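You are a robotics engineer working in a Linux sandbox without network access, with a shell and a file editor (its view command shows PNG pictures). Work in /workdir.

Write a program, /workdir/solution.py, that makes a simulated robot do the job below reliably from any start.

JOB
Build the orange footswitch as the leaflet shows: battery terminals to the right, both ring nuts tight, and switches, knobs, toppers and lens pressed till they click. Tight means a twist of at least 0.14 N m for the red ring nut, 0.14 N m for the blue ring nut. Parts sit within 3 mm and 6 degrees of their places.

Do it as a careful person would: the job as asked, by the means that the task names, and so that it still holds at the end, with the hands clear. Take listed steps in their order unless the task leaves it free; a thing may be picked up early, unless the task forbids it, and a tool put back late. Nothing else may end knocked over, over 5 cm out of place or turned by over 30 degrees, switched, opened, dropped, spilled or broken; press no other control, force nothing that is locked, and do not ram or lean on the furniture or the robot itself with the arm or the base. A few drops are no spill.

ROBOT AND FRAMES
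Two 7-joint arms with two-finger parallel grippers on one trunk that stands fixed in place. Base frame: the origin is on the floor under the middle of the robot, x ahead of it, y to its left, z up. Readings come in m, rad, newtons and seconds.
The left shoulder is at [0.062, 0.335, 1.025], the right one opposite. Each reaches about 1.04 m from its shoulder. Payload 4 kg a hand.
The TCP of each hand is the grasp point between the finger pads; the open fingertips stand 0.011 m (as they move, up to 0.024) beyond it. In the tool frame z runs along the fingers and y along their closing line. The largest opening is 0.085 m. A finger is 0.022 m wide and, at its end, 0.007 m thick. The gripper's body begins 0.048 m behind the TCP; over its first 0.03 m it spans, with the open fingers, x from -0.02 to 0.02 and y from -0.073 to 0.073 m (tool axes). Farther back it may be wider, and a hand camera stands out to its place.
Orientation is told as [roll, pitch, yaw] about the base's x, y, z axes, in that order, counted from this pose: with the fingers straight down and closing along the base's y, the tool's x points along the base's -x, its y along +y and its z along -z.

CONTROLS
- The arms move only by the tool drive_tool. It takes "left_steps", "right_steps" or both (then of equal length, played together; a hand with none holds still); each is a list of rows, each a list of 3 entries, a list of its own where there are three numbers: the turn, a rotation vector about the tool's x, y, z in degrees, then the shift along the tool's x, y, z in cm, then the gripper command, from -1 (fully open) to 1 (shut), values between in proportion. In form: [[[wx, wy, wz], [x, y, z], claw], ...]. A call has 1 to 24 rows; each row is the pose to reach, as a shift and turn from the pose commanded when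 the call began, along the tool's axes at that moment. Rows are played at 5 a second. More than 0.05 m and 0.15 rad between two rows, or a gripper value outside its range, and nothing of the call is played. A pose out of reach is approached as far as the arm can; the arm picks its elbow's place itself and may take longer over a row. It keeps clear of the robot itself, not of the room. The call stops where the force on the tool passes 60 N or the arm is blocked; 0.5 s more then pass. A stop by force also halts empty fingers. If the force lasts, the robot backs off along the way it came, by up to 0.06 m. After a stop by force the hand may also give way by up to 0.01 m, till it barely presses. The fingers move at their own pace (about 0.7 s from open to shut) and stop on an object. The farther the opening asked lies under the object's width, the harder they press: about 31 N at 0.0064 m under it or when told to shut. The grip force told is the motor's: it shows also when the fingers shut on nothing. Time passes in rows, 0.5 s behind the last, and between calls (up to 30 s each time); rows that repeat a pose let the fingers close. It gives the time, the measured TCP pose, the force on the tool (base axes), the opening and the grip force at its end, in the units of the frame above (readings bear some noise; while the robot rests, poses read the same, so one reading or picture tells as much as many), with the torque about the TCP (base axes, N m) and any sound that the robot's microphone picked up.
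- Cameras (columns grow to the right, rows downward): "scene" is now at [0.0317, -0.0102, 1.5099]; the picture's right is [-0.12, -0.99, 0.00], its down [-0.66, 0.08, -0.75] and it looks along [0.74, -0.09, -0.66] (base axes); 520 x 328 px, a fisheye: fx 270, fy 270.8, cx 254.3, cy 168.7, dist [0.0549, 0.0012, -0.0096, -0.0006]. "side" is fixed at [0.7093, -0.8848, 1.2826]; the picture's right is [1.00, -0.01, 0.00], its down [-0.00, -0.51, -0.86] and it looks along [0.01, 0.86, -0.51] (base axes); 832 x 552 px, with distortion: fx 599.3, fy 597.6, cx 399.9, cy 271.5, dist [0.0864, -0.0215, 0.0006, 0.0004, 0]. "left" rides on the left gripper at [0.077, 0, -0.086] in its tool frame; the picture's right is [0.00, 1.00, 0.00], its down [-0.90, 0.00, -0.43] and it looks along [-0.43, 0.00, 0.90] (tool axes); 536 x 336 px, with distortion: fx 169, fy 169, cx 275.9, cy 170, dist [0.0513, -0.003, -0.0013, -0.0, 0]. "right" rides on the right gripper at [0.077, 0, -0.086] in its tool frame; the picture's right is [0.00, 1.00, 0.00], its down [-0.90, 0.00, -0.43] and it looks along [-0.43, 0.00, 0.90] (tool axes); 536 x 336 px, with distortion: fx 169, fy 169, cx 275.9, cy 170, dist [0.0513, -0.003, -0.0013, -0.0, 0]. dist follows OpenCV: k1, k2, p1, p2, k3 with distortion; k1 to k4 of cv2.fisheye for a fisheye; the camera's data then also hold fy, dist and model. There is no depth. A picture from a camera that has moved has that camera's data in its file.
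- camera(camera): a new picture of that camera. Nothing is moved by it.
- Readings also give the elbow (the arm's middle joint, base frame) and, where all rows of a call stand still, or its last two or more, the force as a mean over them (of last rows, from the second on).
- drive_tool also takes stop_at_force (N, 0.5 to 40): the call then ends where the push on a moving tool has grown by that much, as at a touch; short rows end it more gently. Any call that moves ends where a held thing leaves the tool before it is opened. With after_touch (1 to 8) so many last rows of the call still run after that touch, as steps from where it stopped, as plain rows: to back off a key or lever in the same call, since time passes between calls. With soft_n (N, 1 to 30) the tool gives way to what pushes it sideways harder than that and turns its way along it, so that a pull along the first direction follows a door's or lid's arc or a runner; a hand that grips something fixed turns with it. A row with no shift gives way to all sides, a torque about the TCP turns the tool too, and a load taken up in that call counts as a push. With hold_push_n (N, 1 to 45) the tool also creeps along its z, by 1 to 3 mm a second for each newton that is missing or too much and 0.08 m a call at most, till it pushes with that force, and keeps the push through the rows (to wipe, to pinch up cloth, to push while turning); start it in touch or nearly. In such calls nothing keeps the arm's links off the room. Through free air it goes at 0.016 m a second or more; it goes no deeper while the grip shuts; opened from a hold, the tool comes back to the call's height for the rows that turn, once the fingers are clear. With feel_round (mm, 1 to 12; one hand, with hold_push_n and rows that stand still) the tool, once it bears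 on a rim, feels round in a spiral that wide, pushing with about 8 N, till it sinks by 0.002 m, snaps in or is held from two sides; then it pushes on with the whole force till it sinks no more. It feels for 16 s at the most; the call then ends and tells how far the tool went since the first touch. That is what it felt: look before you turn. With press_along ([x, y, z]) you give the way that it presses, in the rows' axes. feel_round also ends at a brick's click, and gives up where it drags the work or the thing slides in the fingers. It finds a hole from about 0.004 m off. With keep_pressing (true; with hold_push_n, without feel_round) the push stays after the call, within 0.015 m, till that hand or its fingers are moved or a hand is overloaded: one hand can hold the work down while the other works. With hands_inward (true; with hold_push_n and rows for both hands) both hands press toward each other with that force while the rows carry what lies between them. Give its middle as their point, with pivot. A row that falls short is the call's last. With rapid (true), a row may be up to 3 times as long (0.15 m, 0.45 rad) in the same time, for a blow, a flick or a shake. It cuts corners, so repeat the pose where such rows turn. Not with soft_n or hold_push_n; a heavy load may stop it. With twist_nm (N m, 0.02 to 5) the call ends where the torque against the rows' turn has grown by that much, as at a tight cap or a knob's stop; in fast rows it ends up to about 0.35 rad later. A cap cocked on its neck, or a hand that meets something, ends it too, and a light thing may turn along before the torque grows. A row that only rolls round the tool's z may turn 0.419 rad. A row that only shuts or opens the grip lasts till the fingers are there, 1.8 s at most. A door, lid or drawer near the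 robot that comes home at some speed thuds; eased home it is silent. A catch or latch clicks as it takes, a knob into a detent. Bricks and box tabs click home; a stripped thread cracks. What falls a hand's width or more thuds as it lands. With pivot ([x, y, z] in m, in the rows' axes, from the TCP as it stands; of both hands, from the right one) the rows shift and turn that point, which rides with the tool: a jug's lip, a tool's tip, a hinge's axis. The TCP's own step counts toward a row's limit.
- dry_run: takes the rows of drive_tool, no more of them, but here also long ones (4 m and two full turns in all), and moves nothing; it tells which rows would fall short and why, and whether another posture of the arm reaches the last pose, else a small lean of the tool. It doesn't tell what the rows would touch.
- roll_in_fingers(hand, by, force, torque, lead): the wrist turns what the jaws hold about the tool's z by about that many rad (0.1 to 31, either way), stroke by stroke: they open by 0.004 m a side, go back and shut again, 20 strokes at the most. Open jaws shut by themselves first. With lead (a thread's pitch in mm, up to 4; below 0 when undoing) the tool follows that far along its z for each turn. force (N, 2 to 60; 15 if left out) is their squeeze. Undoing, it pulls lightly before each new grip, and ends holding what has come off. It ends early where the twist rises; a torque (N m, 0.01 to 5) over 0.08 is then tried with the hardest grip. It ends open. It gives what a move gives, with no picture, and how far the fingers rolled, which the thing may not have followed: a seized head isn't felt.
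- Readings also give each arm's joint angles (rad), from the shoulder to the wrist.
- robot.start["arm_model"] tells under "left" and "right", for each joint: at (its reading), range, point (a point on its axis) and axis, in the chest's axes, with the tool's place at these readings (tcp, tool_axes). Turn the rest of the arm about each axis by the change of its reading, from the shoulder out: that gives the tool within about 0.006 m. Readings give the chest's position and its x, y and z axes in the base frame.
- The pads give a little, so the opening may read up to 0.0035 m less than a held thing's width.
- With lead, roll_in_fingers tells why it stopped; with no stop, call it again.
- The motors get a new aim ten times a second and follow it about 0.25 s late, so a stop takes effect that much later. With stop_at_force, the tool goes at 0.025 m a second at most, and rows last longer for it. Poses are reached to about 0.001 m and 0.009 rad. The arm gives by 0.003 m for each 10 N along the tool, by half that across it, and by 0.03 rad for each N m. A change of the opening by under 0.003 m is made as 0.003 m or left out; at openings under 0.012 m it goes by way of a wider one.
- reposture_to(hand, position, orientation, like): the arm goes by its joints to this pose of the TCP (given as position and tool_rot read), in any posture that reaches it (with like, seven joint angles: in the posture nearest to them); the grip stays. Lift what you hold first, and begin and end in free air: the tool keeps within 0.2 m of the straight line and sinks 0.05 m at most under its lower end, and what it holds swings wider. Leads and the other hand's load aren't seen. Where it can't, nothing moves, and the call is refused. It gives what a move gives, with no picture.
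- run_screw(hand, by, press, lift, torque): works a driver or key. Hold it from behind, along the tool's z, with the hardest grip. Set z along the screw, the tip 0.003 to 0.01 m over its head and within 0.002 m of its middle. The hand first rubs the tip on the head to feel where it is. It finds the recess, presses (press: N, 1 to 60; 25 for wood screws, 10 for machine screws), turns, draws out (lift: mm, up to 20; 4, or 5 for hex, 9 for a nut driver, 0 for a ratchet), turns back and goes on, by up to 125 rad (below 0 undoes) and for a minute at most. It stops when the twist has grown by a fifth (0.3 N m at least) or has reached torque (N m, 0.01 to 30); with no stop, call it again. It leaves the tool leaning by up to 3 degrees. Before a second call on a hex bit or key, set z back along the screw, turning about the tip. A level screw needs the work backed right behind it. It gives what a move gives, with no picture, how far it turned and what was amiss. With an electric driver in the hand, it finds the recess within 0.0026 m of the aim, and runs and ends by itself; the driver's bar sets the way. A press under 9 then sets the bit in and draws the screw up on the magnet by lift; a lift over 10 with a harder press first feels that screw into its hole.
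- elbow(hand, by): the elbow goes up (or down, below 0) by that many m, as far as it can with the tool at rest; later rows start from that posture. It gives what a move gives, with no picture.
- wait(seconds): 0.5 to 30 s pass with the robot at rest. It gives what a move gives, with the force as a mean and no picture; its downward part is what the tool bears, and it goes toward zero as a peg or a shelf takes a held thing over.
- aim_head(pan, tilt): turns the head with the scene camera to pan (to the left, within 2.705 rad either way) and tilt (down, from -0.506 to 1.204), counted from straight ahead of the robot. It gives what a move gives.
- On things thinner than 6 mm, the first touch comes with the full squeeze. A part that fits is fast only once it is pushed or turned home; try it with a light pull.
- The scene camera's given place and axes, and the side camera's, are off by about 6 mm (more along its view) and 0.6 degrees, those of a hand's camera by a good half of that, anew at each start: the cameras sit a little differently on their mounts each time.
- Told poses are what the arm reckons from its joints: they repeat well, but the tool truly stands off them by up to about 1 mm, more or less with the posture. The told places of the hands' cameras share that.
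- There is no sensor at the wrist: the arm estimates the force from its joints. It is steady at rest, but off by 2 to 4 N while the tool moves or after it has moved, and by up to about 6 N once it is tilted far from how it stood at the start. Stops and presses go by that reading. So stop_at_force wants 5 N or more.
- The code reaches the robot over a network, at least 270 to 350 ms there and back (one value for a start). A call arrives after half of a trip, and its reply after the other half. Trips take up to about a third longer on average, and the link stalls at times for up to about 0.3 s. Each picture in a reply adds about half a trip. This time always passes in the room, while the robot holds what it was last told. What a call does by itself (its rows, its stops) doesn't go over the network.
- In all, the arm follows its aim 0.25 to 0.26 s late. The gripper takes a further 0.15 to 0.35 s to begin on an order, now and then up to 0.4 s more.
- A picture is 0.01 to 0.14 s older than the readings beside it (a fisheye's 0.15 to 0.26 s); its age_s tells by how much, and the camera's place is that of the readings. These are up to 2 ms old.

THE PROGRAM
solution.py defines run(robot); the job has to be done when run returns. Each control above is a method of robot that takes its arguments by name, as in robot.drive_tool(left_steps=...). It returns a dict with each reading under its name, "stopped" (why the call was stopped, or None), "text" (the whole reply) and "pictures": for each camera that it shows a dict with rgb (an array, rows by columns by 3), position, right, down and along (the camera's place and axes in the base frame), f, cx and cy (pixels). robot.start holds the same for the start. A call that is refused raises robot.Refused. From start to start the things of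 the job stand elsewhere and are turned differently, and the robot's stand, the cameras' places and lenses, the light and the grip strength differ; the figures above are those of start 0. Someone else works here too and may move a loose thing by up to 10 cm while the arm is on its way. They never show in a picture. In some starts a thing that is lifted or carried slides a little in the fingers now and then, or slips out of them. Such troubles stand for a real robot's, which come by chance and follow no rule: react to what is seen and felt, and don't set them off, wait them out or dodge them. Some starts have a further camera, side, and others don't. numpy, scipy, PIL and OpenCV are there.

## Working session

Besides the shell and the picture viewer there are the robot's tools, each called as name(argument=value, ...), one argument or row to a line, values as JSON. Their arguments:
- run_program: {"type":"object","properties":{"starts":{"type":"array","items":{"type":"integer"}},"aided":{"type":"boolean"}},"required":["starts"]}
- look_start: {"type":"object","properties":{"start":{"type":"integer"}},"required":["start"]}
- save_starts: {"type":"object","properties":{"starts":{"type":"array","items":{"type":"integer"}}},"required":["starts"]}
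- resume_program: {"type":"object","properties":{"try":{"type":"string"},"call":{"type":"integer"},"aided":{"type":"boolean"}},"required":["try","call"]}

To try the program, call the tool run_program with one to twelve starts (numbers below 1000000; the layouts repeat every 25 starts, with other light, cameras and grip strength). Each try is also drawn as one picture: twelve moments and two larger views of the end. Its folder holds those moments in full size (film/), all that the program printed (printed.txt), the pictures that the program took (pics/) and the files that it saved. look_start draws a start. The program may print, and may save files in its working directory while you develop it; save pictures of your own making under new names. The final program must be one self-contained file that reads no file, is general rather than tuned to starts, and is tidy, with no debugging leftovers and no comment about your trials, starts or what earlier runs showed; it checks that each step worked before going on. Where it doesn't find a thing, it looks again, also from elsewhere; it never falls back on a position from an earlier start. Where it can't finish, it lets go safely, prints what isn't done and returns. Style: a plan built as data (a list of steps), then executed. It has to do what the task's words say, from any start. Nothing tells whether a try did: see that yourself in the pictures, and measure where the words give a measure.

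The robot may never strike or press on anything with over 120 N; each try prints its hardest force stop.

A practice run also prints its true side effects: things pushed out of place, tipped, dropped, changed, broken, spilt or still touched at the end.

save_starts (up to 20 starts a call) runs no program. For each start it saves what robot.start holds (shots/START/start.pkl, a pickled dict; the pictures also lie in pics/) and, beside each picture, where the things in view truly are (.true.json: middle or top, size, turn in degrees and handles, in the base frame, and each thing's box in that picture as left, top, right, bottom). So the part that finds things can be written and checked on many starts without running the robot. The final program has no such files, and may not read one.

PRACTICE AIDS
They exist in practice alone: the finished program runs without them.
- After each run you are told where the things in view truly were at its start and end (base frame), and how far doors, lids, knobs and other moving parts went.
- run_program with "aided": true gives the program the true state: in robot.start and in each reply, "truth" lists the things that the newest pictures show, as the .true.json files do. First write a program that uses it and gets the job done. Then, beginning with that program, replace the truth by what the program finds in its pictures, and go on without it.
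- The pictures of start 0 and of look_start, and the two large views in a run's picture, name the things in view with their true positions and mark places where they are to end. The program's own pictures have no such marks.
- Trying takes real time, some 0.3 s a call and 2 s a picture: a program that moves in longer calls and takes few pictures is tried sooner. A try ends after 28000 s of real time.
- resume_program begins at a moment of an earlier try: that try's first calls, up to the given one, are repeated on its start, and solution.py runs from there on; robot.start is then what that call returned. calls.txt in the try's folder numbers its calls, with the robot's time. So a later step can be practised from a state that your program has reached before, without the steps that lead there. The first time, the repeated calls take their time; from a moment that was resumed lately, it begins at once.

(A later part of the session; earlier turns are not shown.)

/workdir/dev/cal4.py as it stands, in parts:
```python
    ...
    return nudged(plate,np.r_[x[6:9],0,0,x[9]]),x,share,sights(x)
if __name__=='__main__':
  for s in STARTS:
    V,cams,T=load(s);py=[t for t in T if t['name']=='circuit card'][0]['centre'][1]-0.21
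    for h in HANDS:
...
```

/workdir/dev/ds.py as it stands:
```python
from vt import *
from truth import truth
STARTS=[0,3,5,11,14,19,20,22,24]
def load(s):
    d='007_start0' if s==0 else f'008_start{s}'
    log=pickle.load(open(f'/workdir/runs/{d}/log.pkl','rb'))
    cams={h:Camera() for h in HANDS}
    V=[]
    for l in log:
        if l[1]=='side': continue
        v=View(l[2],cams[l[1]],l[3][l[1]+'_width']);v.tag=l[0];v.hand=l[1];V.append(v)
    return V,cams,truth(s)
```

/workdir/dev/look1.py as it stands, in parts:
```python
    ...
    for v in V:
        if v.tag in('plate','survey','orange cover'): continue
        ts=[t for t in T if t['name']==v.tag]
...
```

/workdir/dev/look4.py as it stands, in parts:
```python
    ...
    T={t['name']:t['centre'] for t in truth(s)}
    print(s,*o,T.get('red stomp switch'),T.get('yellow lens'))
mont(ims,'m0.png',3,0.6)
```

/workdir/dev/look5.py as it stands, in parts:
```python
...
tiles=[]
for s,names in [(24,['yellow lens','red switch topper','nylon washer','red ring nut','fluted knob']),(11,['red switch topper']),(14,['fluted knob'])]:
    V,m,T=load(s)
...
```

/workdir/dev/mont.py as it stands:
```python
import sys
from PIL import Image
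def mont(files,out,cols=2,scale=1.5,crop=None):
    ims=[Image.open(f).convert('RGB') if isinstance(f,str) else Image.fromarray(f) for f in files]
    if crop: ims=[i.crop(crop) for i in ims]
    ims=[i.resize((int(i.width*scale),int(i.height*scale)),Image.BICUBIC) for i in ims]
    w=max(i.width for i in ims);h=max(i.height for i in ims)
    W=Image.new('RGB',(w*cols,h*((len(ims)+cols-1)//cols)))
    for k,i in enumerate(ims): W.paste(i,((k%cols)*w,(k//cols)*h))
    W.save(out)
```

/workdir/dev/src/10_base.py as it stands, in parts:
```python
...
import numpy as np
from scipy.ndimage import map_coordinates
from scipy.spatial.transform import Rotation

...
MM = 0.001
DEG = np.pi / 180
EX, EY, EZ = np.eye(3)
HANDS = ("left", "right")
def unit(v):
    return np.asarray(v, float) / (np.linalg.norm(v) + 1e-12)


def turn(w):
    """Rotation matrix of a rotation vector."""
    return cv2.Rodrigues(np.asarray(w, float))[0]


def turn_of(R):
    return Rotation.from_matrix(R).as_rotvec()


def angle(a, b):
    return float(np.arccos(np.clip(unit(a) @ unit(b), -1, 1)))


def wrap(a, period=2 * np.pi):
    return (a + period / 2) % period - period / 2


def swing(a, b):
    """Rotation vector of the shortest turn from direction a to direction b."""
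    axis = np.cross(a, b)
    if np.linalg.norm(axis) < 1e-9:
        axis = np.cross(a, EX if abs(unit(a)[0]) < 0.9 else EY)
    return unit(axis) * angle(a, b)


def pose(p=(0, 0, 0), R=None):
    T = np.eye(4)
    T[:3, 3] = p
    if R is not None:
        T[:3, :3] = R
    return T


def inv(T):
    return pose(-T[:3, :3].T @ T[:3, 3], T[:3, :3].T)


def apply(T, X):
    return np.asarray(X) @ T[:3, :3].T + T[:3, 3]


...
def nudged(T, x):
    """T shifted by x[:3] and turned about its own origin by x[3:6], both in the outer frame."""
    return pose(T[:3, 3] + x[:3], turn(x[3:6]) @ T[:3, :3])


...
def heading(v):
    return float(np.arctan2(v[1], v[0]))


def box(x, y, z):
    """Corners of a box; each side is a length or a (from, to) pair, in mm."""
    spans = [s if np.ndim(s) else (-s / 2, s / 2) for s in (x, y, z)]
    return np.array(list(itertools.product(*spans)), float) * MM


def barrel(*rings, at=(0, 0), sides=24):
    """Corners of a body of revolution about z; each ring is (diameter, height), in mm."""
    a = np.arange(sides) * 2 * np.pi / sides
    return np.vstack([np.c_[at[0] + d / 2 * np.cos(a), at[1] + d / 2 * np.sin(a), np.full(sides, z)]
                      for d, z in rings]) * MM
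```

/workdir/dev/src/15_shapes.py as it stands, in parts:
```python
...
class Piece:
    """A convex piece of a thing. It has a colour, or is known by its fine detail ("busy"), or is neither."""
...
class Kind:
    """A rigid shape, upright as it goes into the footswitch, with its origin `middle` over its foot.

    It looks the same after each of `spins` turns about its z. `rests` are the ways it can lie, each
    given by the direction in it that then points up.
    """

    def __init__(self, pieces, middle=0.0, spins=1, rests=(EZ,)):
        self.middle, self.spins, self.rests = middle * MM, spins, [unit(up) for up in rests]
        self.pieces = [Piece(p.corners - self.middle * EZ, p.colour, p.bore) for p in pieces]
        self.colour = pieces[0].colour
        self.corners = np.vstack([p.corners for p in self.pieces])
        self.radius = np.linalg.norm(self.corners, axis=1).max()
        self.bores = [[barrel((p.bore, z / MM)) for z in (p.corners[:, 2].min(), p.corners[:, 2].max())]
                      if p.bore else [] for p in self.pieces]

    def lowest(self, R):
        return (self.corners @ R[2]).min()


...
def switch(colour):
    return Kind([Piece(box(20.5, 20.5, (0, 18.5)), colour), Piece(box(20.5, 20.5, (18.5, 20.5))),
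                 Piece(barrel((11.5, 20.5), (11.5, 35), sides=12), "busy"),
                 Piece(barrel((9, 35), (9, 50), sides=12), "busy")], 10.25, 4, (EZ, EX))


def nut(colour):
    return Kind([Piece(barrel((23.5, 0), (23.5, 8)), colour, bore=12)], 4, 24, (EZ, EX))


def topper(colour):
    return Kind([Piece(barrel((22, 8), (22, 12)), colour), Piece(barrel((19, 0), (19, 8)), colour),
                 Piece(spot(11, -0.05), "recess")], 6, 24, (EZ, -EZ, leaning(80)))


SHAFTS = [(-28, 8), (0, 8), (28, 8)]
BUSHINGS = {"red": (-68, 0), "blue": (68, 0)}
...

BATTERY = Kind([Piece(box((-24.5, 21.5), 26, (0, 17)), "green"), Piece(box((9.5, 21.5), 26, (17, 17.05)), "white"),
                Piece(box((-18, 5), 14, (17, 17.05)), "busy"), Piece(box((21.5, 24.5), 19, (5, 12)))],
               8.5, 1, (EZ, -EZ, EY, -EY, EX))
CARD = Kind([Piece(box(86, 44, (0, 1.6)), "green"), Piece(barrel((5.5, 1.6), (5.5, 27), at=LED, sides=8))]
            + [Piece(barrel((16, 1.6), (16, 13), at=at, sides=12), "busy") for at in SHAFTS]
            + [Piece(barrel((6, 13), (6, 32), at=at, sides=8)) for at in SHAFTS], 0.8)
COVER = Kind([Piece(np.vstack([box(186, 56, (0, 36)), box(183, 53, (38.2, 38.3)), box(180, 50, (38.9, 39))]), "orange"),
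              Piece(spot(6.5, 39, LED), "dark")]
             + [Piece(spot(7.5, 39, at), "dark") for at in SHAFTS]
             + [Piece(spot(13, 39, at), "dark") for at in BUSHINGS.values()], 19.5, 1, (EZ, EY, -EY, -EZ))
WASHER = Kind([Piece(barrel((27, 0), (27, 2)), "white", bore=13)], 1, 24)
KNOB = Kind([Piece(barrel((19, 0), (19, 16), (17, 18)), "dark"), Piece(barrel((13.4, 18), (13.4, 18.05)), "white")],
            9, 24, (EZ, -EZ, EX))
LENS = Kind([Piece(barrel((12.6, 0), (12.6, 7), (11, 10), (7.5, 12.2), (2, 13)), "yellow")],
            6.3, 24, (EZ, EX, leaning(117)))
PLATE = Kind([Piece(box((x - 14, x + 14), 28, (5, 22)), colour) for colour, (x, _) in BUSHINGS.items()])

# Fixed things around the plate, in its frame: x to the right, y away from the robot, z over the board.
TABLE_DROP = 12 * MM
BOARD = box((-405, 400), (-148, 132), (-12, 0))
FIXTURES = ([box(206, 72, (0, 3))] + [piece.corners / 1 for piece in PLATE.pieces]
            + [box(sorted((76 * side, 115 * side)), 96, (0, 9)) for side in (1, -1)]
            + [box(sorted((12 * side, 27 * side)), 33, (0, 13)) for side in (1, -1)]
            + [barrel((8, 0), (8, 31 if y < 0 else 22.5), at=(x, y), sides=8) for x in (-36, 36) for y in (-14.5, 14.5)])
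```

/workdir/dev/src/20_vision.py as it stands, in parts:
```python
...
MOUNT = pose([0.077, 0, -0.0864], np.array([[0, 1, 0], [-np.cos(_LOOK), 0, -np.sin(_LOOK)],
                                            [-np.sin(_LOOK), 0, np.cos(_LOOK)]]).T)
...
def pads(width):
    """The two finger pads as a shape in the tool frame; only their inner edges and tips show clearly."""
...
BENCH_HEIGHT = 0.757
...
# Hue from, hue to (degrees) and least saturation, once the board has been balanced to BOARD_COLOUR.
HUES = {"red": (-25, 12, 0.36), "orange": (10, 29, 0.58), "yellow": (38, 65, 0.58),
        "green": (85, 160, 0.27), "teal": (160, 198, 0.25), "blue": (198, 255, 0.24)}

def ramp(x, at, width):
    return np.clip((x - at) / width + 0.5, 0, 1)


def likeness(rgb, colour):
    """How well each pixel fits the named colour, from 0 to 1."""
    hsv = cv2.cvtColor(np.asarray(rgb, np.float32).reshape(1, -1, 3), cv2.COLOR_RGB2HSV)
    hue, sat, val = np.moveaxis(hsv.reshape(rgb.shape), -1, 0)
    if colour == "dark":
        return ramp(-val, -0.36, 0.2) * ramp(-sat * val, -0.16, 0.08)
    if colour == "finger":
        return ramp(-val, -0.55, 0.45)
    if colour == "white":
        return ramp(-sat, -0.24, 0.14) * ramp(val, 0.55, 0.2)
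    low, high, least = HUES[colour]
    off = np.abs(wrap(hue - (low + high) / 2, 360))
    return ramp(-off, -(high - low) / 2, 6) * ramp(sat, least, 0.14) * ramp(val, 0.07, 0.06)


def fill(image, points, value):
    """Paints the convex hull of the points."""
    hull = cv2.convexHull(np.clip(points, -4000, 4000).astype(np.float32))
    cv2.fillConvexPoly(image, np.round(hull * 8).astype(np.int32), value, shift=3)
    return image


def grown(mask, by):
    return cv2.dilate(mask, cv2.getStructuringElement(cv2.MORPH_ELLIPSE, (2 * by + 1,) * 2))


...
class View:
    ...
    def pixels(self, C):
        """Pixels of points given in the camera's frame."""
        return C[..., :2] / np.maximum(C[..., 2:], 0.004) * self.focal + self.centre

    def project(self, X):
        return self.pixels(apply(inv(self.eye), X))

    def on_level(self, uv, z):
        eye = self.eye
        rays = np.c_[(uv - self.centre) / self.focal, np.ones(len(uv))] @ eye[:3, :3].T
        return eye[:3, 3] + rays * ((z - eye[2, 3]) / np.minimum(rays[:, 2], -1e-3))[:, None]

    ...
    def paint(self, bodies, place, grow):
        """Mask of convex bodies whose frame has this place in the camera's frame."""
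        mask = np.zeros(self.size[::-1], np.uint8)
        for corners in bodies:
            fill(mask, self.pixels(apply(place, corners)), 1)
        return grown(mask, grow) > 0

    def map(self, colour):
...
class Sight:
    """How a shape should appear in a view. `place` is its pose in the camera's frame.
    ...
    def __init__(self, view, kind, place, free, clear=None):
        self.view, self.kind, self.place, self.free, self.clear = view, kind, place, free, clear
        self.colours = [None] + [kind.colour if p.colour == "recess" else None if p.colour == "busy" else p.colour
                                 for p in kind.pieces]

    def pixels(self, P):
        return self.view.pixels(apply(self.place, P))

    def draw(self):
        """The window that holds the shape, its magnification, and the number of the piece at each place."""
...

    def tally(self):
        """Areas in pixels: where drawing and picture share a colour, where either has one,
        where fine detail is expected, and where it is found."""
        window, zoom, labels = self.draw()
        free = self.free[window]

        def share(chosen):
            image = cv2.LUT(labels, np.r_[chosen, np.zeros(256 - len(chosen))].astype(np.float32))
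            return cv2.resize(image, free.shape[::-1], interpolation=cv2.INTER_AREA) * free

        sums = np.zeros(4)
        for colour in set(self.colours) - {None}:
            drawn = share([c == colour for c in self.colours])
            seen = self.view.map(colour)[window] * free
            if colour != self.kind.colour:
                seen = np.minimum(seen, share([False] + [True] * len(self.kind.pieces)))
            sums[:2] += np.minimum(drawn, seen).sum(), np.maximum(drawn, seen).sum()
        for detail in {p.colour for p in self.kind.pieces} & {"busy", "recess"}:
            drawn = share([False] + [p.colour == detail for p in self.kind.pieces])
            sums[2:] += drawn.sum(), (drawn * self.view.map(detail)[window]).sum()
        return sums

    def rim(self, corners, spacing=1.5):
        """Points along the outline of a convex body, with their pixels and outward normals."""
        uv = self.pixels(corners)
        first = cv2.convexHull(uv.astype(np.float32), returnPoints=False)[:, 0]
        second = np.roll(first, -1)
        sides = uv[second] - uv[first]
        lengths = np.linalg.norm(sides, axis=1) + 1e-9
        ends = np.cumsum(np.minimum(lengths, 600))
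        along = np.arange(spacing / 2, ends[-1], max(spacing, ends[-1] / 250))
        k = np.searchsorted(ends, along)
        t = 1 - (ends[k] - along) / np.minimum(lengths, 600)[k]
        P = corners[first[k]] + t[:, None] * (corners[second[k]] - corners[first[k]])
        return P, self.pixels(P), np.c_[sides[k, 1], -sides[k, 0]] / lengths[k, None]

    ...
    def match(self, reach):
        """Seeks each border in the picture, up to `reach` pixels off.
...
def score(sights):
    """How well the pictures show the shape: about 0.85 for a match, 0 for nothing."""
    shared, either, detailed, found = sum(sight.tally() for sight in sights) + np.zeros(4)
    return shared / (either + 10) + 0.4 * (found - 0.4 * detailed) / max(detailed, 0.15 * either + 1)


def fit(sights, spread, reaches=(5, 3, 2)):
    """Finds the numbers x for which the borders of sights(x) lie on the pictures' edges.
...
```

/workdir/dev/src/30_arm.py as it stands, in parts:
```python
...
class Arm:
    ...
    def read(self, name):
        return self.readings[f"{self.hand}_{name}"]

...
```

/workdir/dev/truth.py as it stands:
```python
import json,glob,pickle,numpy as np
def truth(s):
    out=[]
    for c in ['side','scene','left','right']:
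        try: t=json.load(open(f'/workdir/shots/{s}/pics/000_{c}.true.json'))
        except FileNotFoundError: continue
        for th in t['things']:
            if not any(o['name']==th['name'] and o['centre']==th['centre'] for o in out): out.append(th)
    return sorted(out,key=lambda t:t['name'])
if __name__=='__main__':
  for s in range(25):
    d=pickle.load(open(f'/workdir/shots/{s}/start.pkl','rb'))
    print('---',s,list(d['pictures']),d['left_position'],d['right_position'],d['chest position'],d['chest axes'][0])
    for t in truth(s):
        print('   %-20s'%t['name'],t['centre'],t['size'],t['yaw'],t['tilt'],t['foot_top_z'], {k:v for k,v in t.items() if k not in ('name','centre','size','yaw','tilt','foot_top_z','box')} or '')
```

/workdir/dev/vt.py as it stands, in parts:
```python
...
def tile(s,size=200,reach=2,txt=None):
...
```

View /workdir/dev/m0.png

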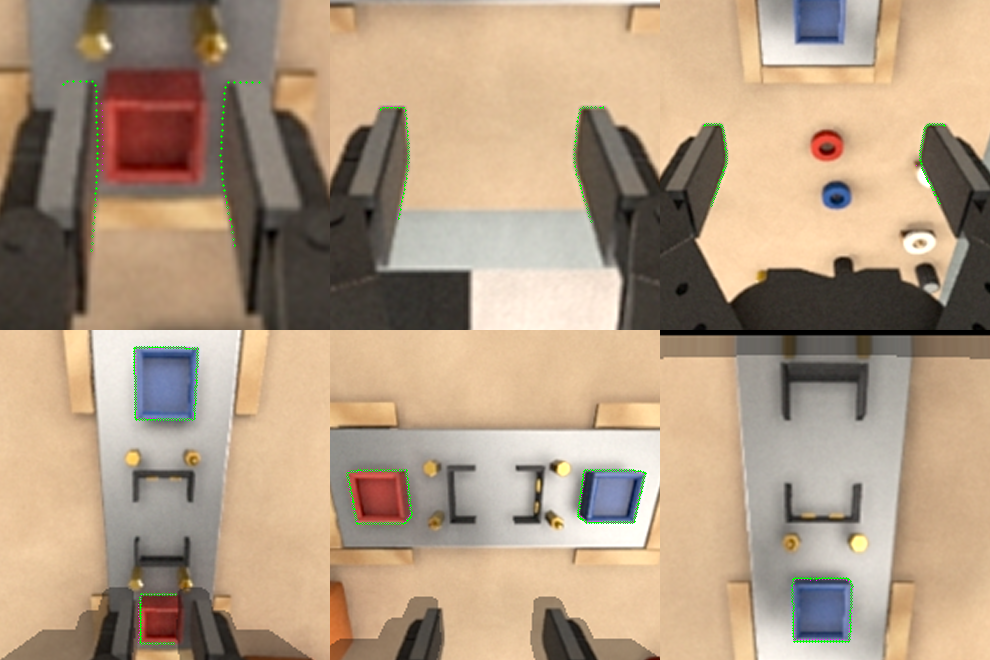

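```bash
cd /workdir/dev; python3 - <<'E'
import re
s=open('src/10_base.py').read()
s=s.replace("from scipy.ndimage import map_coordinates\n","from scipy.optimize import linear_sum_assignment\n")
open('src/10_base.py','w').write(s)
s=open('src/15_shapes.py').read()
s=s.replace('''    given by the direction in it that then points up.
    """

    def __init__(self, pieces, middle=0.0, spins=1, rests=(EZ,)):
        self.middle, self.spins, self.rests = middle * MM, spins, [unit(up) for up in rests]
''','''    given by the direction in it that then points up. Some things are supplied on a `stand`.
    """

    def __init__(self, pieces, middle=0.0, spins=1, rests=(EZ,), stand=()):
        self.middle, self.spins, self.rests = middle * MM, spins, [unit(up) for up in rests]
        self.stand = [corners - self.middle * EZ for corners in stand]
''')
s=s.replace('''sides=8)) for at in SHAFTS], 0.8)''','''sides=8)) for at in SHAFTS], 0.8,
            stand=[box((x - 4, x + 4), 58, (-8, 0)) for x in (-19, 19)])''')
s=s.replace('''"white", bore=13)], 1, 24)''','''"white", bore=13)], 1, 24, stand=[barrel((19, -8), (19, 0))])''')
s=s.replace("[piece.corners / 1 for piece","[piece.corners for piece")
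s=s.replace("TABLE_DROP = 12 * MM\n","TABLE_DROP, STAND_HEIGHT = 12 * MM, 8 * MM\n")
open('src/15_shapes.py','w').write(s)
E
cat > src/25_scene.py <<'E'


# ------------------------------------------------------------------ where things are

AREA = np.array([[0.42, -0.76], [1.02, 0.76]])
FOUND = 0.55


class Relief:
    """Heights over the table, in cells of a millimetre."""

    def __init__(self, cells):
        self.cells = cells

    def index(self, X):
        return (X[..., :2] - AREA[0]) / MM

    def at(self, X):
        i = np.clip(np.round(self.index(X)), 0, np.array(self.cells.shape) - 1).astype(int)
        return self.cells[i[..., 0], i[..., 1]]

    def under(self, X):
        """Heights of the cells that the hull of these points covers."""
        low = np.maximum(self.index(X).min(0).astype(int), 0)
        part = self.cells[low[0]:low[0] + 220, low[1]:low[1] + 220]
        covered = part[fill(np.zeros(part.shape, np.uint8), (self.index(X) - low)[:, ::-1], 1) > 0]
        return covered if covered.size else self.at(X)

    def plus(self, bodies):
        cells = self.cells.copy()
        for X in bodies:
            low = np.maximum(self.index(X).min(0).astype(int) - 1, 0)
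            high = np.maximum(self.index(X).max(0).astype(int) + 2, 0)
            part = cells[low[0]:high[0], low[1]:high[1]]
            if part.size:
                np.maximum(part, fill(np.zeros_like(part), (self.index(X) - low)[:, ::-1], X[:, 2].max()), out=part)
        return Relief(cells)

    def widened(self, by):
        return Relief(grown(self.cells, by))


class Thing:
    """A part of the footswitch. `views` are the pictures that show it where it lies now."""

    def __init__(self, name, kind):
        self.name, self.kind = name, kind
        self.pose, self.views, self.mounted = None, [], False

    def bodies(self):
        return [apply(self.pose, piece.corners) for piece in self.kind.pieces]

    def forget(self):
        self.pose, self.views = None, []


def find_plate(view):
    """The plate's pose from its red and its blue socket, or None."""
    spots = []
    for colour in BUSHINGS:
        _, _, stats, middles = cv2.connectedComponentsWithStats(((view.map(colour) > 0.5) & view.free).astype(np.uint8))
        spots.append(view.on_level(middles[1:][stats[1:, 4] > 60], BENCH_HEIGHT + 0.016))
    poses = [pose([*(red + blue)[:2] / 2, BENCH_HEIGHT], turn(heading(blue - red) * EZ))
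             for red, blue in itertools.product(*spots) if abs(np.linalg.norm(blue - red) - 0.136) < 0.015]
    scores = [score([Sight(view, PLATE, inv(view.eye) @ P, view.free)]) for P in poses]
    return poses[np.argmax(scores)] if max(scores, default=0) > FOUND else None


def calibrate(views, plate):
    """Fits a camera's place on its tool, and the plate's pose, to the finger pads and the sockets."""
    fingers = [pads(view.width) for view in views]

    def unknowns(x):
        return nudged(MOUNT, x[:6]), nudged(plate, np.r_[x[6:9], 0, 0, x[9]])

    def sights(x):
        mount, P = unknowns(x)
        return ([Sight(v, kind, inv(mount), v.framed, clear) for v, (kind, clear) in zip(views, fingers)]
                + [Sight(v, PLATE, inv(v.tool @ mount) @ P, v.free) for v in views])

    x, share = fit(sights, [4 * MM] * 3 + [0.01] * 5 + [3 * MM, 0.05], (12, 8, 5, 3, 2, 2))
    return (*unknowns(x), share)


class Scene:
    """The bench: the plate in its jig, the parts, and the cloth that lies about."""

    def __init__(self, plate, things):
        self.plate, self.things = plate, things
        self.level = plate[2, 3]
        table = Relief(np.full(np.round((AREA[1] - AREA[0]) / MM).astype(int), self.level - TABLE_DROP, np.float32))
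        self.ground = table.plus([apply(plate, corners) for corners in [BOARD] + FIXTURES])
        self.cloth = table

    def bodies(self, things):
        return [X for thing in things if thing.pose is not None for X in thing.bodies()]

    def support(self, thing):
        """What the thing may lie on."""
        return self.ground.plus(self.bodies(t for t in self.things if t.mounted and t is not thing))

    def obstacles(self, thing=None):
        """All that is hard, except this thing."""
        return self.ground.plus(self.bodies(t for t in self.things if t is not thing))

    def mosaic(self, colour, views, X):
        """The colour's mean likeness at the points X over the views."""
        total, weights = np.zeros(X.shape[:-1]), np.full(X.shape[:-1], 1e-3)
        for view in views:
            C = apply(inv(view.eye), X)
            uv = view.pixels(C)
            weight = view.at(view.free, uv) * (C[..., 2] > 0.03) * (0.2 / np.linalg.norm(C, axis=-1)) ** 4
            total += weight * view.at(view.map(colour), uv)
            weights += weight
        return total / weights

    def grid(self, step):
        x, y = (np.arange(low, high, step) for low, high in AREA.T)
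        return np.stack(np.broadcast_arrays(x[:, None], y, 0.0), -1)

    def find_cloth(self, views):
        """Cloth reaches as high as every view shows its colour."""
        X = self.grid(4 * MM)
        heights = np.full(X.shape[:2], self.level - TABLE_DROP, np.float32)
        solid = np.ones(heights.shape, bool)
        for z in self.level + np.arange(-0.008, 0.07, 0.012):
            solid &= self.mosaic("teal", views, X + z * EZ) > 0.6
            heights[solid] = z + 0.008
        heights = cv2.morphologyEx(cv2.medianBlur(heights, 3), cv2.MORPH_CLOSE, np.ones((5, 5)))
        self.cloth = Relief(cv2.resize(heights, self.ground.cells.shape[::-1], interpolation=cv2.INTER_NEAREST))

    def patches(self, kinds, views, support):
        """The middles of the patches on the bench that have the colour of these kinds and are not yet known."""
        step, X = 2 * MM, self.grid(2 * MM)
        X[..., 2] = support.at(X) + max(np.mean([k.middle + STAND_HEIGHT * bool(k.stand) for k in kinds]), 5 * MM)
        mask = (self.mosaic(kinds[0].colour, views, X) > 0.45) & (X[..., 0] < 0.97) & (X[..., 0] > 0.47)
        known = self.bodies(t for t in self.things if not t.mounted or t.kind.colour == kinds[0].colour)
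        known += [apply(self.plate, p.corners) for p in PLATE.pieces if p.colour == kinds[0].colour]
        mask &= Relief(np.zeros_like(support.cells)).plus(known).widened(3).at(X) == 0
        gap = np.ones((7, 7) if kinds[0].radius > 0.025 and kinds[0].spins == 1 else (3, 3))
        mask = cv2.morphologyEx(mask.astype(np.uint8), cv2.MORPH_CLOSE, gap)
        count, labels = cv2.connectedComponents(mask)
        sizes = [np.ptp(k.pieces[0].corners, axis=0) for k in kinds]
        least, most = 0.15 * min(s[0] * s[1] for s in sizes), 3 * max(s.max() for s in sizes)
        middles = []
        for n in np.flatnonzero(np.bincount(labels.ravel(), minlength=count) * step ** 2 > least)[1:]:
            middle, sides, _ = cv2.minAreaRect((X[labels == n][:, :2] / MM).astype(np.float32))
            if min(sides) > 4 and max(sides) * MM < most:
                middles.append(np.r_[middle, 0] * MM)
        return middles

    def unhidden(self, view, thing, at):
        """The pixels of the view that can tell of a thing at this point."""
        eye, masked = view.eye, []
        for other in self.things:
            if other is thing or other.pose is None or np.linalg.norm(other.pose[:3, 3] - at) > 0.1 + other.kind.radius:
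                continue
            for X in other.bodies():
                in_front = np.linalg.norm(X - eye[:3, 3], axis=1).min() < np.linalg.norm(at - eye[:3, 3])
                if other.kind.colour == thing.kind.colour or in_front and X[:, 2].max() > at[2]:
                    masked.append(X)
        masked += [apply(self.plate, p.corners) for p in PLATE.pieces if p.colour == thing.kind.colour]
        return view.free & ~view.paint(masked, inv(eye), 1)

    def witness(self, thing, at, views, most=5):
        """A function that gives the sights of the thing in a pose, in the views that show this point best."""
        def distance(view):
            return np.linalg.norm(view.eye[:3, 3] - at)

        around = at + min(thing.kind.radius, 0.02) * np.array([[0, 0, 0], EX, -EX, EY, -EY])
        seeing = [v for v in views if v.at(v.free, v.project(around)).sum() >= 3 and distance(v) < 0.45]
        chosen = [(v, inv(v.eye), self.unhidden(v, thing, at)) for v in sorted(seeing, key=distance)[:most]]
        return lambda P: [Sight(view, thing.kind, back @ P, free) for view, back, free in chosen]

    def settle(self, kind, P, sights, support):
        """Fits a guessed pose, both lying flat and freely; returns the better one with its score."""
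        reach = int(np.clip(kind.radius / 0.007, 5, 12))
        x, _ = fit(lambda x: sights(nudged(P, [x[0], x[1], 0, 0, 0, x[2]])), [0.01, 0.01, 0.2], (reach, 4, 2))
        flat = nudged(P, [x[0], x[1], 0, 0, 0, x[2]])
        x, _ = fit(lambda x: sights(nudged(flat, x)), [0.006] * 3 + [0.15] * 3, (reach, 4, 3, 2))
        free = nudged(flat, x)
        X = apply(flat, kind.corners)
        beneath = support.under(X) - X[:, 2].min()
        even, borne = np.ptp(beneath) < MM, beneath.max() < MM and support.at(flat[:3, 3]) > X[:, 2].min() - MM
        options = [(score(sights(flat)) - (0 if borne or even else 0.03), flat),
                   (score(sights(free)) - (0.10 if even else 0.025), free)]
        return max(options, key=lambda option: option[0])

    def best_pose(self, thing, middle, views, support):
        """Tries the ways in which the thing can lie at a patch; returns the best score and pose."""
        kind = thing.kind
        near = support.under(middle + barrel((2 * min(kind.radius, 0.03) / MM, 0), sides=8))
        levels = [z for z in np.unique(near) if np.mean(near == z) > 0.1]
        levels += [self.level + STAND_HEIGHT] * bool(kind.stand)
        sights = self.witness(thing, middle + (max(levels, default=self.level) + kind.middle) * EZ, views)
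        guesses = []
        for level, up in itertools.product(levels, kind.rests):
            R = turn(swing(up, EZ))
            for yaw in np.arange(0, 360 / (kind.spins if abs(up[2]) > 0.99 else 1), 15) * DEG:
                P = pose(middle + (level - kind.lowest(R)) * EZ, turn(yaw * EZ) @ R)
                guesses.append((score(sights(P)[:3]), P))
        tried, results = [], [(0.0, None)]
        for first, P in sorted(guesses, key=lambda guess: -guess[0]):
            if first < 0.2 or len(tried) == 6:
                break
            if all(abs(Q[2, 3] - P[2, 3]) > 5 * MM or np.linalg.norm(turn_of(Q[:3, :3].T @ P[:3, :3])) > 0.7 for Q in tried):
                tried.append(P)
                results.append(self.settle(kind, P, sights, support))
        return max(results, key=lambda result: result[0])

    def search(self, views):
        """Looks in the views for all things whose place isn't known. Things of one colour compete for its patches."""
        for colour in ("orange", "green", "red", "blue", "yellow", "dark", "white"):
            lost = [t for t in self.things if t.pose is None and t.kind.colour == colour]
            if not lost:
                continue
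            support, samples = self.support(None), {t.kind: t for t in lost}
            middles = self.patches(list(samples), views, support)
            results = {kind: [self.best_pose(t, m, views, support) for m in middles] for kind, t in samples.items()}
            scores = np.array([[s for s, _ in results[t.kind]] for t in lost]).reshape(len(lost), -1)
            if DEBUG: print(colour, np.round(np.array(middles)[:, :2], 3).tolist() if middles else None, [t.name for t in lost], scores.round(2).tolist())
            for row, col in zip(*linear_sum_assignment(np.maximum(scores, FOUND), maximize=True)):
                thing, P = lost[row], results[lost[row].kind][col][1]
                if scores[row, col] > FOUND and not any(
                        t.pose is not None and np.linalg.norm(t.pose[:3, 3] - P[:3, 3]) < 0.012 for t in lost):
                    thing.pose, thing.views = P, list(views)
                    self.note_stand(thing)

    def note_stand(self, thing):
        foot = thing.pose[2, 3] - thing.kind.middle
        if abs(foot - self.ground.at(thing.pose[:3, 3]) - STAND_HEIGHT) < 3 * MM:
            self.ground = self.ground.plus([apply(thing.pose, corners) for corners in thing.kind.stand])
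DEBUG = False
E
cat > det1.py <<'E'
from ds import *
import vt
def things():
    L=[Thing('green battery',BATTERY),Thing('circuit card',CARD),Thing('orange cover',COVER),Thing('yellow lens',LENS)]
    for c in BUSHINGS: L+=[Thing(c+' stomp switch',switch(c)),Thing(c+' ring nut',nut(c)),Thing(c+' switch topper',topper(c))]
    return L+[Thing('nylon washer',WASHER) for _ in range(2)]+[Thing('fluted knob',KNOB) for _ in range(3)]
def setup(s):
    V,cams,T=load(s);Ps=[]
    for h in HANDS:
        vs=[v for v in V if v.tag=='plate' and v.hand==h];P=find_plate(vs[1])
        if P is None: V=[v for v in V if v.hand!=h];continue
        cams[h].mount,P,sh=calibrate(vs,P);Ps.append(P)
    P=Ps[0].copy();P[:3,3]=np.mean([p[:3,3] for p in Ps],0)
    return Scene(P,things()),V,T
def report(t,T):
    if t.pose is None: return f'{t.name}: MISSING',True
    size=np.array([t.kind.corners.min(0),t.kind.corners.max(0)]);c=apply(t.pose,size.mean(0))
    q=min([q for q in T if q['name']==t.name],key=lambda q:np.linalg.norm(c-q['centre']))
    e=(c-q['centre'])*1e3;tilt=angle(t.pose[:3,2],EZ)/DEG
    dy=wrap(heading(t.pose[:3,0])/DEG-q['yaw'],360/t.kind.spins) if t.kind.spins<24 and q['tilt']<45 else 0
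    bad=np.linalg.norm(e)>2.5 or abs(tilt-q['tilt'])>4 or abs(dy)>3
    return f"{t.name}: e{e.round(1)} tilt {tilt:.0f}/{q['tilt']} dyaw {dy:.1f}",bad
if __name__=='__main__':
  vt.DEBUG='d' in sys.argv
  for s in [int(a) for a in sys.argv[1:] if a.isdigit()] or STARTS:
    sc,V,T=setup(s);t0=time.time()
    vs=[v for v in V if v.tag in('plate','survey')]
    sc.find_cloth(vs);sc.search(vs)
    print('---',s,round(time.time()-t0,1),'s')
    for t in sc.things:
        r,bad=report(t,T)
        if bad or 'a' in sys.argv: print('  ',r)
    mont([tile(q,130,txt=t.name) for t in sc.things if t.pose is not None for q in sc.witness(t,t.pose[:3,3],vs)(t.pose)[:3]],'m0.png',9,1)
E
python3 det1.py 3 d a
```

```text
orange [[0.804, 0.145]] ['orange cover'] [[0.74]]
green [[0.681, 0.21], [0.757, 0.414]] ['green battery', 'circuit card'] [[0.41, 0.85], [0.77, 0.39]]
red [[0.607, -0.192], [0.704, 0.362], [0.74, -0.206]] ['red stomp switch', 'red ring nut', 'red switch topper'] [[0.48, 1.05, 0.53], [0.71, 0.65, 0.81], [0.89, 0.68, 0.99]]
blue [[0.573, 0.321], [0.62, -0.262], [0.72, -0.269]] ['blue stomp switch', 'blue ring nut', 'blue switch topper'] [[0.97, 0.52, 0.42], [0.62, 0.71, 0.81], [0.73, 0.88, 0.83]]
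yellow [[0.646, -0.337]] ['yellow lens'] [[0.78]]
dark [[0.58, 0.542], [0.581, 0.624], [0.684, -0.357], [0.693, 0.024], [0.695, -0.021], [0.721, -0.359], [0.74, 0.437], [0.776, -0.336], [0.816, 0.245], [0.801, 0.585], [0.964, 0.261]] ['fluted knob', 'fluted knob', 'fluted knob'] [[0.24, 0.26, 0.63, 0.27, 0.29, 0.67, 0.49, 0.67, 0.36, 0.28, 0.27], [0.24, 0.26, 0.63, 0.27, 0.29, 0.67, 0.49, 0.67, 0.36, 0.28, 0.27], [0.24, 0.26, 0.63, 0.27, 0.29, 0.67, 0.49, 0.67, 0.36, 0.28, 0.27]]
white [[0.475, -0.552], [0.564, 0.34], [0.787, -0.269], [0.786, -0.189]] ['nylon washer', 'nylon washer'] [[0.26, 0.0, 0.83, 0.79], [0.26, 0.0, 0.83, 0.79]]
--- 3 11.0 s
   green battery: e[-0.5 -1.1 -1.4] tilt 20/19 dyaw -0.6
   circuit card: e[-0.8 -0.5 -0.1] tilt 0/0 dyaw 0.1
   orange cover: e[-1.1 -0.6  0.4] tilt 180/0 dyaw -0.8
   yellow lens: e[-0.2  0.1  0.2] tilt 90/0 dyaw 0.0
   red stomp switch: e[-3.1 -0.6  0.1] tilt 90/90 dyaw 0.0
   red ring nut: e[-135.4   14.4   -0.1] tilt 0/0 dyaw 0.0
   red switch topper: e[134.  -14.2  -0.1] tilt 180/0 dyaw 0.0
   blue stomp switch: e[-0.1 -0.5  0.1] tilt 90/90 dyaw 0.0
   blue ring nut: e[-0.6  0.9 -0.1] tilt 0/0 dyaw 0.0
   blue switch topper: e[0.7 0.6 1. ] tilt 101/0 dyaw 0.0
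   nylon washer: e[ 2.2  1.1 -0.1] tilt 0/0 dyaw 0.0
   nylon washer: e[ 0.3  0.9 -0.1] tilt 0/0 dyaw 0.0
   fluted knob: e[ 0.1  1.  -0.1] tilt 0/0 dyaw 0.0
   fluted knob: e[ 0.6  1.3 -0.1] tilt 0/0 dyaw 0.0
   fluted knob: e[ 0.3  0.9 -0.1] tilt 0/0 dyaw 0.0
```

View /workdir/dev/m0.png

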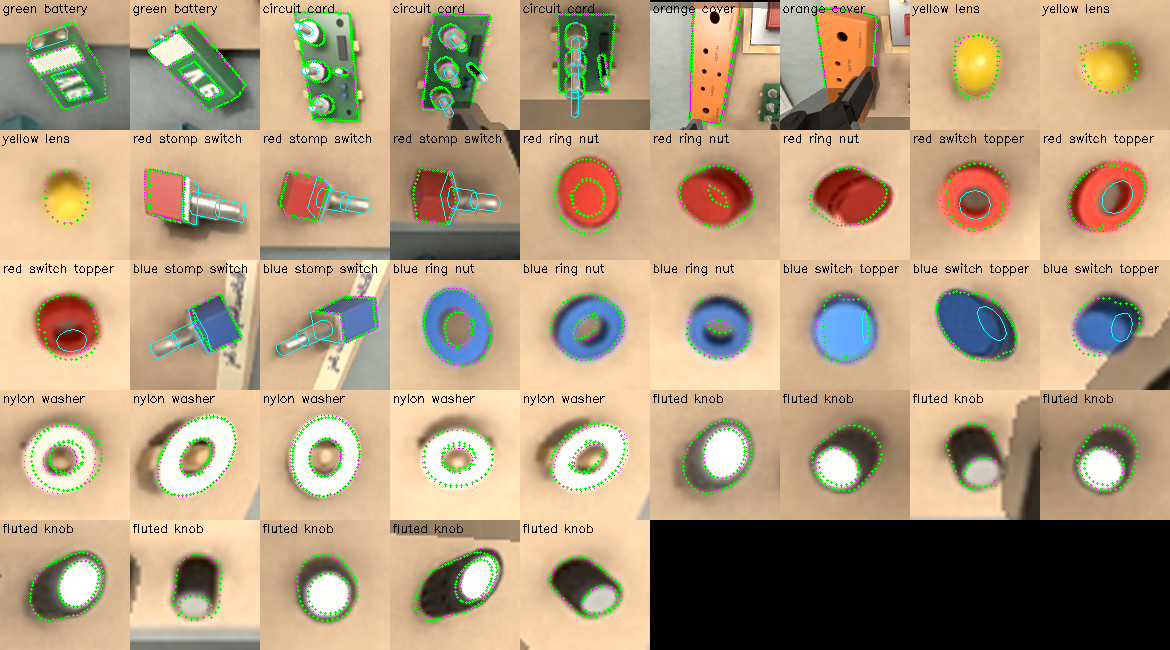

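```bash
cd /workdir/dev; cat > tune1.py <<'E'
from det1 import *
data={s:setup(s) for s in STARTS if s!=22}
def inst(name):
    for s,(sc,V,T) in data.items():
        for q in T:
            if name in q['name'] and q['tilt']==0:
                yield s,sc,V,q
def tune(name,make,p0,maxd=0.23):
    rows=[];cols={}
    for s,sc,V,q in inst(name):
        colour=q['name'].split()[0]
        k=make(np.array(p0,float),colour);t=Thing('x',k)
        P=pose([*q['centre'][:2],q['foot_top_z'][0]+k.middle+sc.level-0.757],turn(q['yaw']*DEG*EZ))
        vs=[v for v in V if np.linalg.norm(v.eye[:3,3]-P[:3,3])<maxd+k.radius]
        W=sc.witness(t,P[:3,3],vs,6)
        if len(W(P))<2: continue
        x,_=fit(lambda x:W(nudged(P,[x[0],x[1],0,0,0,x[2]])),[.003,.003,.03]);P=nudged(P,[x[0],x[1],0,0,0,x[2]])
        rows.append((W,P,colour))
        for S in W(P):
            w,z,lab=S.draw()
            for n,p in enumerate(k.pieces):
                m=cv2.resize(cv2.erode((lab==n+1).astype(np.uint8),np.ones((2*z+1,2*z+1))),S.free[w].shape[::-1],interpolation=cv2.INTER_NEAREST)>0
                if p.colour and (m&S.free[w]).any():
                    hsv=cv2.cvtColor(S.view.rgb[w],cv2.COLOR_RGB2HSV)[m&S.free[w]];hsv[:,0]=wrap(hsv[:,0]-120,360)+120 if p.colour!='red' else wrap(hsv[:,0],360)
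                    cols.setdefault(p.colour,[]).append(hsv)
    # dimensions by gauss-newton on corner motion
    p=np.array(p0,float)
    for it in range(3):
        A=[];b=[]
        for i,(W,P,colour) in enumerate(rows):
            k=make(p,colour);ks=[make(p+0.01*e,colour) for e in np.eye(len(p))]
            for S in W(P):
                S=Sight(S.view,k,S.place,S.free);f,_=S.match(2)
                if not len(f): continue
                near=np.linalg.norm(f[:,None,:3]-k.corners,axis=2)
                wgt=1/(near+1e-5)**4;wgt/=wgt.sum(1,keepdims=True)
                r=((S.pixels(f[:,:3])-f[:,3:5])*f[:,5:]).sum(1)
                J=np.zeros((len(f),len(p)+2*len(rows)))
                for j,kk in enumerate(ks): J[:,j]=(((S.pixels(f[:,:3]+wgt@(kk.corners-k.corners))-f[:,3:5])*f[:,5:]).sum(1)-r)/0.01
                for j in range(2): J[:,len(p)+2*i+j]=(((S.pixels(f[:,:3]+1e-5*P[j,:3])-f[:,3:5])*f[:,5:]).sum(1)-r)/0.01
                w_=1/np.sqrt(1+(r/.6)**2);A.append(J*w_[:,None]);b.append(-r*w_)
        A=np.vstack(A);b=np.concatenate(b);d=np.linalg.solve(A.T@A+np.eye(A.shape[1]),A.T@b);p+=d[:len(p)]
    print(name,len(rows),p0,'->',p,'rms',b.std().round(2))
    for c,l in cols.items(): print('    ',c,*[np.percentile(np.vstack(l)[:,j],[2,10,50,90,98]) for j in range(3)])
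if __name__=='__main__':
    tune('nut',lambda p,c:Kind([Piece(barrel((p[0],p[3]),(p[0],p[1])),c,bore=12)],4),[23.5,8,12,0])
    tune('topper',lambda p,c:Kind([Piece(barrel((p[0],p[3]),(p[0],p[1])),c),Piece(barrel((p[2],0),(p[2],p[3])),c)],6),[22,12,19,8])
    tune('knob',lambda p,c:Kind([Piece(barrel((p[0],0),(p[1],p[2])),'dark'),Piece(barrel((p[3],p[4]),(p[3],p[4]+.05)),'white')],9),[19,18,17,13.4,18])
    tune('lens',lambda p,c:Kind([Piece(barrel((p[0],0),(p[1],5),(p[2],8),(p[3],11),(2,p[4])),c)],6.3),[12.6,12.6,12,9,13])
    tune('washer',lambda p,c:Kind([Piece(barrel((p[0],0),(p[0],p[1])),'white')],1),[27,2])
    tune('battery',lambda p,c:Kind([Piece(box((p[0],p[1]),p[2],(0,p[3])),'green'),Piece(box((p[4],p[1]),p[2],(p[3],p[3]+.05)),'white')],8.5),[-24.5,21.5,26,17,9.5])
    tune('card',lambda p,c:Kind([Piece(box(p[0],p[1],(0,p[2])),'green')]+[Piece(q.corners+.0008*EZ) for q in CARD.pieces[1:]],.8),[86,44,1.6])
    tune('cover',lambda p,c:Kind([Piece(np.vstack([box(p[0],p[1],(0,p[2]-3)),box(p[0]-3,p[1]-3,(p[2]-.8,p[2]-.7)),box(p[0]-6,p[1]-6,(p[2]-.1,p[2]))]),'orange')]+[Piece(q.corners+.0195*EZ,'dark') for q in COVER.pieces[1:]],19.5),[186,56,39])
E
python3 tune1.py
```

```text
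nut 16 [23.5, 8, 12, 0] -> [23.79  9.   12.    3.19] rms 0.34
     blue [215.34 216.97 218.44 223.17 241.34] [0.18 0.49 0.67 0.73 0.76] [0.25 0.39 0.71 0.86 1.07]
     red [ 3.98  4.62  5.37  7.51 11.34] [0.61 0.72 0.82 0.92 1.  ] [0.33 0.47 0.89 1.14 1.24]
topper 4 [22, 12, 19, 8] -> [20.96 12.6  19.21  6.41] rms 0.31
     blue [197.06 206.18 218.04 222.83 230.4 ] [0.3  0.36 0.67 0.75 0.77] [0.25 0.38 0.61 1.01 1.07]
     red [3.49 4.25 5.12 6.7  8.89] [0.36 0.42 0.83 0.88 0.95] [0.43 0.56 0.81 0.97 0.98]
knob 13 [19, 18, 17, 13.4, 18] -> [18.17 19.32 16.91 13.67 18.88] rms 0.3
     dark [20.14 24.17 29.   34.86 40.42] [0.11 0.15 0.32 0.48 0.58] [0.1  0.13 0.2  0.33 0.44]
     white [ -1.25  12.77  37.65  55.99 234.18] [0.03 0.04 0.07 0.11 0.13] [0.75 0.9  1.12 1.28 1.32]
lens 5 [12.6, 12.6, 12, 9, 13] -> [10.76 12.73 13.12 10.08 13.  ] rms 0.35
     yellow [35.73 39.52 43.59 44.97 46.31] [0.63 0.72 0.83 0.9  0.92] [0.46 0.56 0.92 1.09 1.19]
washer 2 [27, 2] -> [27.15  3.16] rms 0.26
     white [29.39 31.09 38.78 42.86 47.37] [0.11 0.12 0.15 0.44 0.5 ] [0.44 0.64 1.09 1.28 1.31]
battery 4 [-24.5, 21.5, 26, 17, 9.5] -> [-23.98  21.21  25.42  16.06   9.31] rms 0.32
     green [ 44.02  68.19 122.55 132.64 134.59] [0.11 0.14 0.42 0.52 0.57] [0.27 0.38 0.55 1.05 1.22]
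     white [36.44 37.84 41.22 45.27 59.44] [0.12 0.13 0.14 0.16 0.18] [0.89 1.06 1.14 1.23 1.29]
card 8 [86, 44, 1.6] -> [85.55 43.53  1.28] rms 0.38
     green [ 38.98  88.1  123.55 132.29 188.04] [0.11 0.2  0.42 0.53 0.56] [0.12 0.2  0.31 0.47 0.69]
cover 5 [186, 56, 39] -> [184.63  56.8   39.89] rms 0.39
     orange [19.24 20.03 21.59 23.16 30.97] [0.46 0.62 0.77 0.82 0.85] [0.41 0.59 0.99 1.09 1.17]
     dark [-1.48  0.   12.96 22.23 28.41] [0.48 0.72 0.97 1.   1.  ] [0.01 0.03 0.13 0.53 0.88]
```

```bash
cd /workdir/dev; python3 - <<'E'
s=open('src/20_vision.py').read()
old=s[s.index("    def tally(self):"):s.index("    def rim(self")]
new='''    def tally(self):
        """Areas in pixels: where drawing and picture share the shape's colour, where either has it,
        where details are drawn, and where they are found."""
        window, _, labels = self.draw()
        free, own = self.free[window], self.kind.colour

        def share(chosen):
            image = cv2.LUT(labels, np.r_[chosen, np.zeros(256 - len(chosen))].astype(np.float32))
            return cv2.resize(image, free.shape[::-1], interpolation=cv2.INTER_AREA) * free

        drawn, seen = share([c == own for c in self.colours]), self.view.map(own)[window] * free
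        sums = np.array([np.minimum(drawn, seen).sum(), np.maximum(drawn, seen).sum(), 0, 0])
        for detail in {p.colour for p in self.kind.pieces} & DETAILS:
            drawn = share([False] + [p.colour == detail for p in self.kind.pieces])
            found = self.view.map(detail)[window] * (seen if detail == "recess" else 1)
            sums[2:] += drawn.sum(), (drawn * found).sum()
        return sums

'''
s=s.replace(old,new)
s=s.replace('''        self.colours = [None] + [kind.colour if p.colour == "recess" else None if p.colour == "busy" else p.colour
                                 for p in kind.pieces]''','''        self.colours = [None] + [{"recess": kind.colour, "busy": None, "hole": None}.get(p.colour, p.colour)
                                 for p in kind.pieces]''')
s=s.replace('''    return shared / (either + 10) + 0.4 * (found - 0.4 * detailed) / max(detailed, 0.15 * either + 1)''',
'''    return shared / (either + 10) + 0.2 * (found - 0.4 * detailed) / (detailed + 0.02 * either + 1)''')
s=s.replace('''"red": (-25, 12, 0.36), "orange": (10, 29, 0.58)''','''"red": (-25, 13, 0.36), "orange": (13, 28, 0.55)''')
s=s.replace('''"blue": (198, 255, 0.24)}''','''"blue": (196, 255, 0.24)}
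DETAILS = {"cap", "hole", "busy", "recess"}''')
s=s.replace('''ramp(-val, -0.36, 0.2) * ramp(-sat * val, -0.16, 0.08)''','''ramp(-val, -0.39, 0.16) * ramp(-sat * val, -0.17, 0.06)''')
s=s.replace('''    if colour == "finger":''','''    if colour in ("finger", "hole"):''')
s=s.replace('''    if colour == "white":''','''    if colour in ("white", "cap"):''')
open('src/20_vision.py','w').write(s)
s=open('src/15_shapes.py').read()
s=s.replace('(17, 17.05)), "white")','(17, 17.05)), "cap")').replace('(13.4, 18.05)), "white")','(13.4, 18.05)), "cap")').replace('LED), "dark")','LED), "hole")').replace('at), "dark")','at), "hole")')
s=s.replace("28, (5, 22)), colour)","28, (4, 21)), colour)")
s=s.replace("Piece(barrel((22, 8), (22, 12)), colour), Piece(barrel((19, 0), (19, 8)), colour)","Piece(barrel((21.6, 7), (21.6, 11.3), (20, 12)), colour), Piece(barrel((19, 0), (19, 7)), colour)")
s=s.replace("barrel((23.5, 0), (23.5, 8))","barrel((23.7, 0), (23.7, 8))")
open('src/15_shapes.py','w').write(s)
E
sed -i 's/maxd=0.23/maxd=0.27/; s/'"'white')\],9)/'cap')],9)/; s/'white')\],8.5)/'cap')],8.5)/; s/'dark') for q in COVER/'hole') for q in COVER/" tune1.py; python3 tune1.py | grep -v '^ '; python3 det1.py 3 d
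```

```text
nut 16 [23.5, 8, 12, 0] -> [23.72  8.23 12.    1.42] rms 0.34
topper 11 [22, 12, 19, 8] -> [21.29 11.02 20.41  6.08] rms 0.37
knob 20 [19, 18, 17, 13.4, 18] -> [18.45 19.07 16.79 13.63 18.19] rms 0.29
lens 7 [12.6, 12.6, 12, 9, 13] -> [11.27 12.69 12.85  9.32 13.02] rms 0.31
washer 16 [27, 2] -> [26.85  2.89] rms 0.33
battery 4 [-24.5, 21.5, 26, 17, 9.5] -> [-23.98  21.2   25.66  14.96   9.24] rms 0.32
card 8 [86, 44, 1.6] -> [85.98 43.77  0.19] rms 0.37
cover 5 [186, 56, 39] -> [184.52  56.86  39.31] rms 0.38
orange [[0.804, 0.145]] ['orange cover'] [[0.84]]
green [[0.681, 0.209], [0.757, 0.414]] ['green battery', 'circuit card'] [[0.35, 0.78], [0.7, 0.34]]
red [[0.608, -0.192], [0.705, 0.361], [0.74, -0.205]] ['red stomp switch', 'red ring nut', 'red switch topper'] [[0.56, 0.98, 0.56], [0.75, 0.67, 0.85], [0.91, 0.68, 0.82]]
blue [[0.573, 0.32], [0.619, -0.262], [0.721, -0.269]] ['blue stomp switch', 'blue ring nut', 'blue switch topper'] [[0.9, 0.58, 0.47], [0.6, 0.71, 0.84], [0.61, 0.89, 0.67]]
yellow [[0.646, -0.336]] ['yellow lens'] [[0.81]]
dark [[0.481, -0.327], [0.486, -0.345], [0.579, 0.625], [0.69, 0.021], [0.685, -0.357], [0.686, -0.021], [0.704, -0.022], [0.723, -0.36], [0.74, 0.436], [0.776, -0.336], [0.813, 0.246]] ['fluted knob', 'fluted knob', 'fluted knob'] [[0.36, 0.36, 0.34, 0.37, 0.68, 0.33, 0.29, 0.75, 0.49, 0.8, 0.47], [0.36, 0.36, 0.34, 0.37, 0.68, 0.33, 0.29, 0.75, 0.49, 0.8, 0.47], [0.36, 0.36, 0.34, 0.37, 0.68, 0.33, 0.29, 0.75, 0.49, 0.8, 0.47]]
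white [[0.475, -0.552], [0.564, 0.341], [0.786, -0.269], [0.786, -0.189]] ['nylon washer', 'nylon washer'] [[0.25, 0.0, 0.88, 0.83], [0.25, 0.0, 0.88, 0.83]]
--- 3 10.5 s
   yellow lens: e[-0.1  0.1  1.1] tilt 90/0 dyaw 0.0
   red stomp switch: e[-3.1 -0.6  1.1] tilt 90/90 dyaw 0.0
```

```bash
cd /workdir/dev; cat > tune2.py <<'E'
from tune1 import *
for name,mk in [('nut',nut),('topper',topper),('knob',lambda c:KNOB),('lens',lambda c:LENS),('washer',lambda c:WASHER),('battery',lambda c:BATTERY),('card',lambda c:CARD),('cover',lambda c:COVER)]:
    E=[]
    for s,sc,V,q in inst(name):
        k=mk(q['name'].split()[0]);t=Thing('x',k)
        P=pose([*q['centre'][:2],q['foot_top_z'][0]+k.middle],turn(q['yaw']*DEG*EZ))
        W=sc.witness(t,P[:3,3],V,5)
        if len(W(P))<3: continue
        x,_=fit(lambda x:W(nudged(P,[x[0],x[1],x[3],0,0,x[2]])),[.003,.003,.03,.003])
        E.append([x[0]*1e3,x[1]*1e3,x[3]*1e3,(x[3]-sc.level+.757)*1e3])
    print(name,len(E),np.mean(E,0),np.std(E,0))
E
python3 tune2.py
```

```text
nut 16 [0.03 0.29 1.81 0.69] [0.41 0.84 0.6  0.5 ]
topper 13 [ 0.06 -0.09 -0.05 -1.12] [0.38 1.04 0.9  0.97]
knob 23 [0.07 0.35 1.5  0.39] [0.56 0.96 0.78 0.78]
lens 7 [-0.3  -0.08  1.24  0.08] [0.64 0.88 1.3  1.41]
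washer 9 [-0.15  0.18  2.37  1.3 ] [0.41 0.92 0.48 0.42]
battery 4 [ 0.11 -0.54 -1.19 -2.22] [0.27 0.26 0.27 0.27]
card 8 [-0.37 -0.42  0.46 -0.65] [0.57 0.29 0.45 0.5 ]
cover 5 [-0.4  -0.53  1.05 -0.02] [0.92 0.67 0.92 0.98]
```

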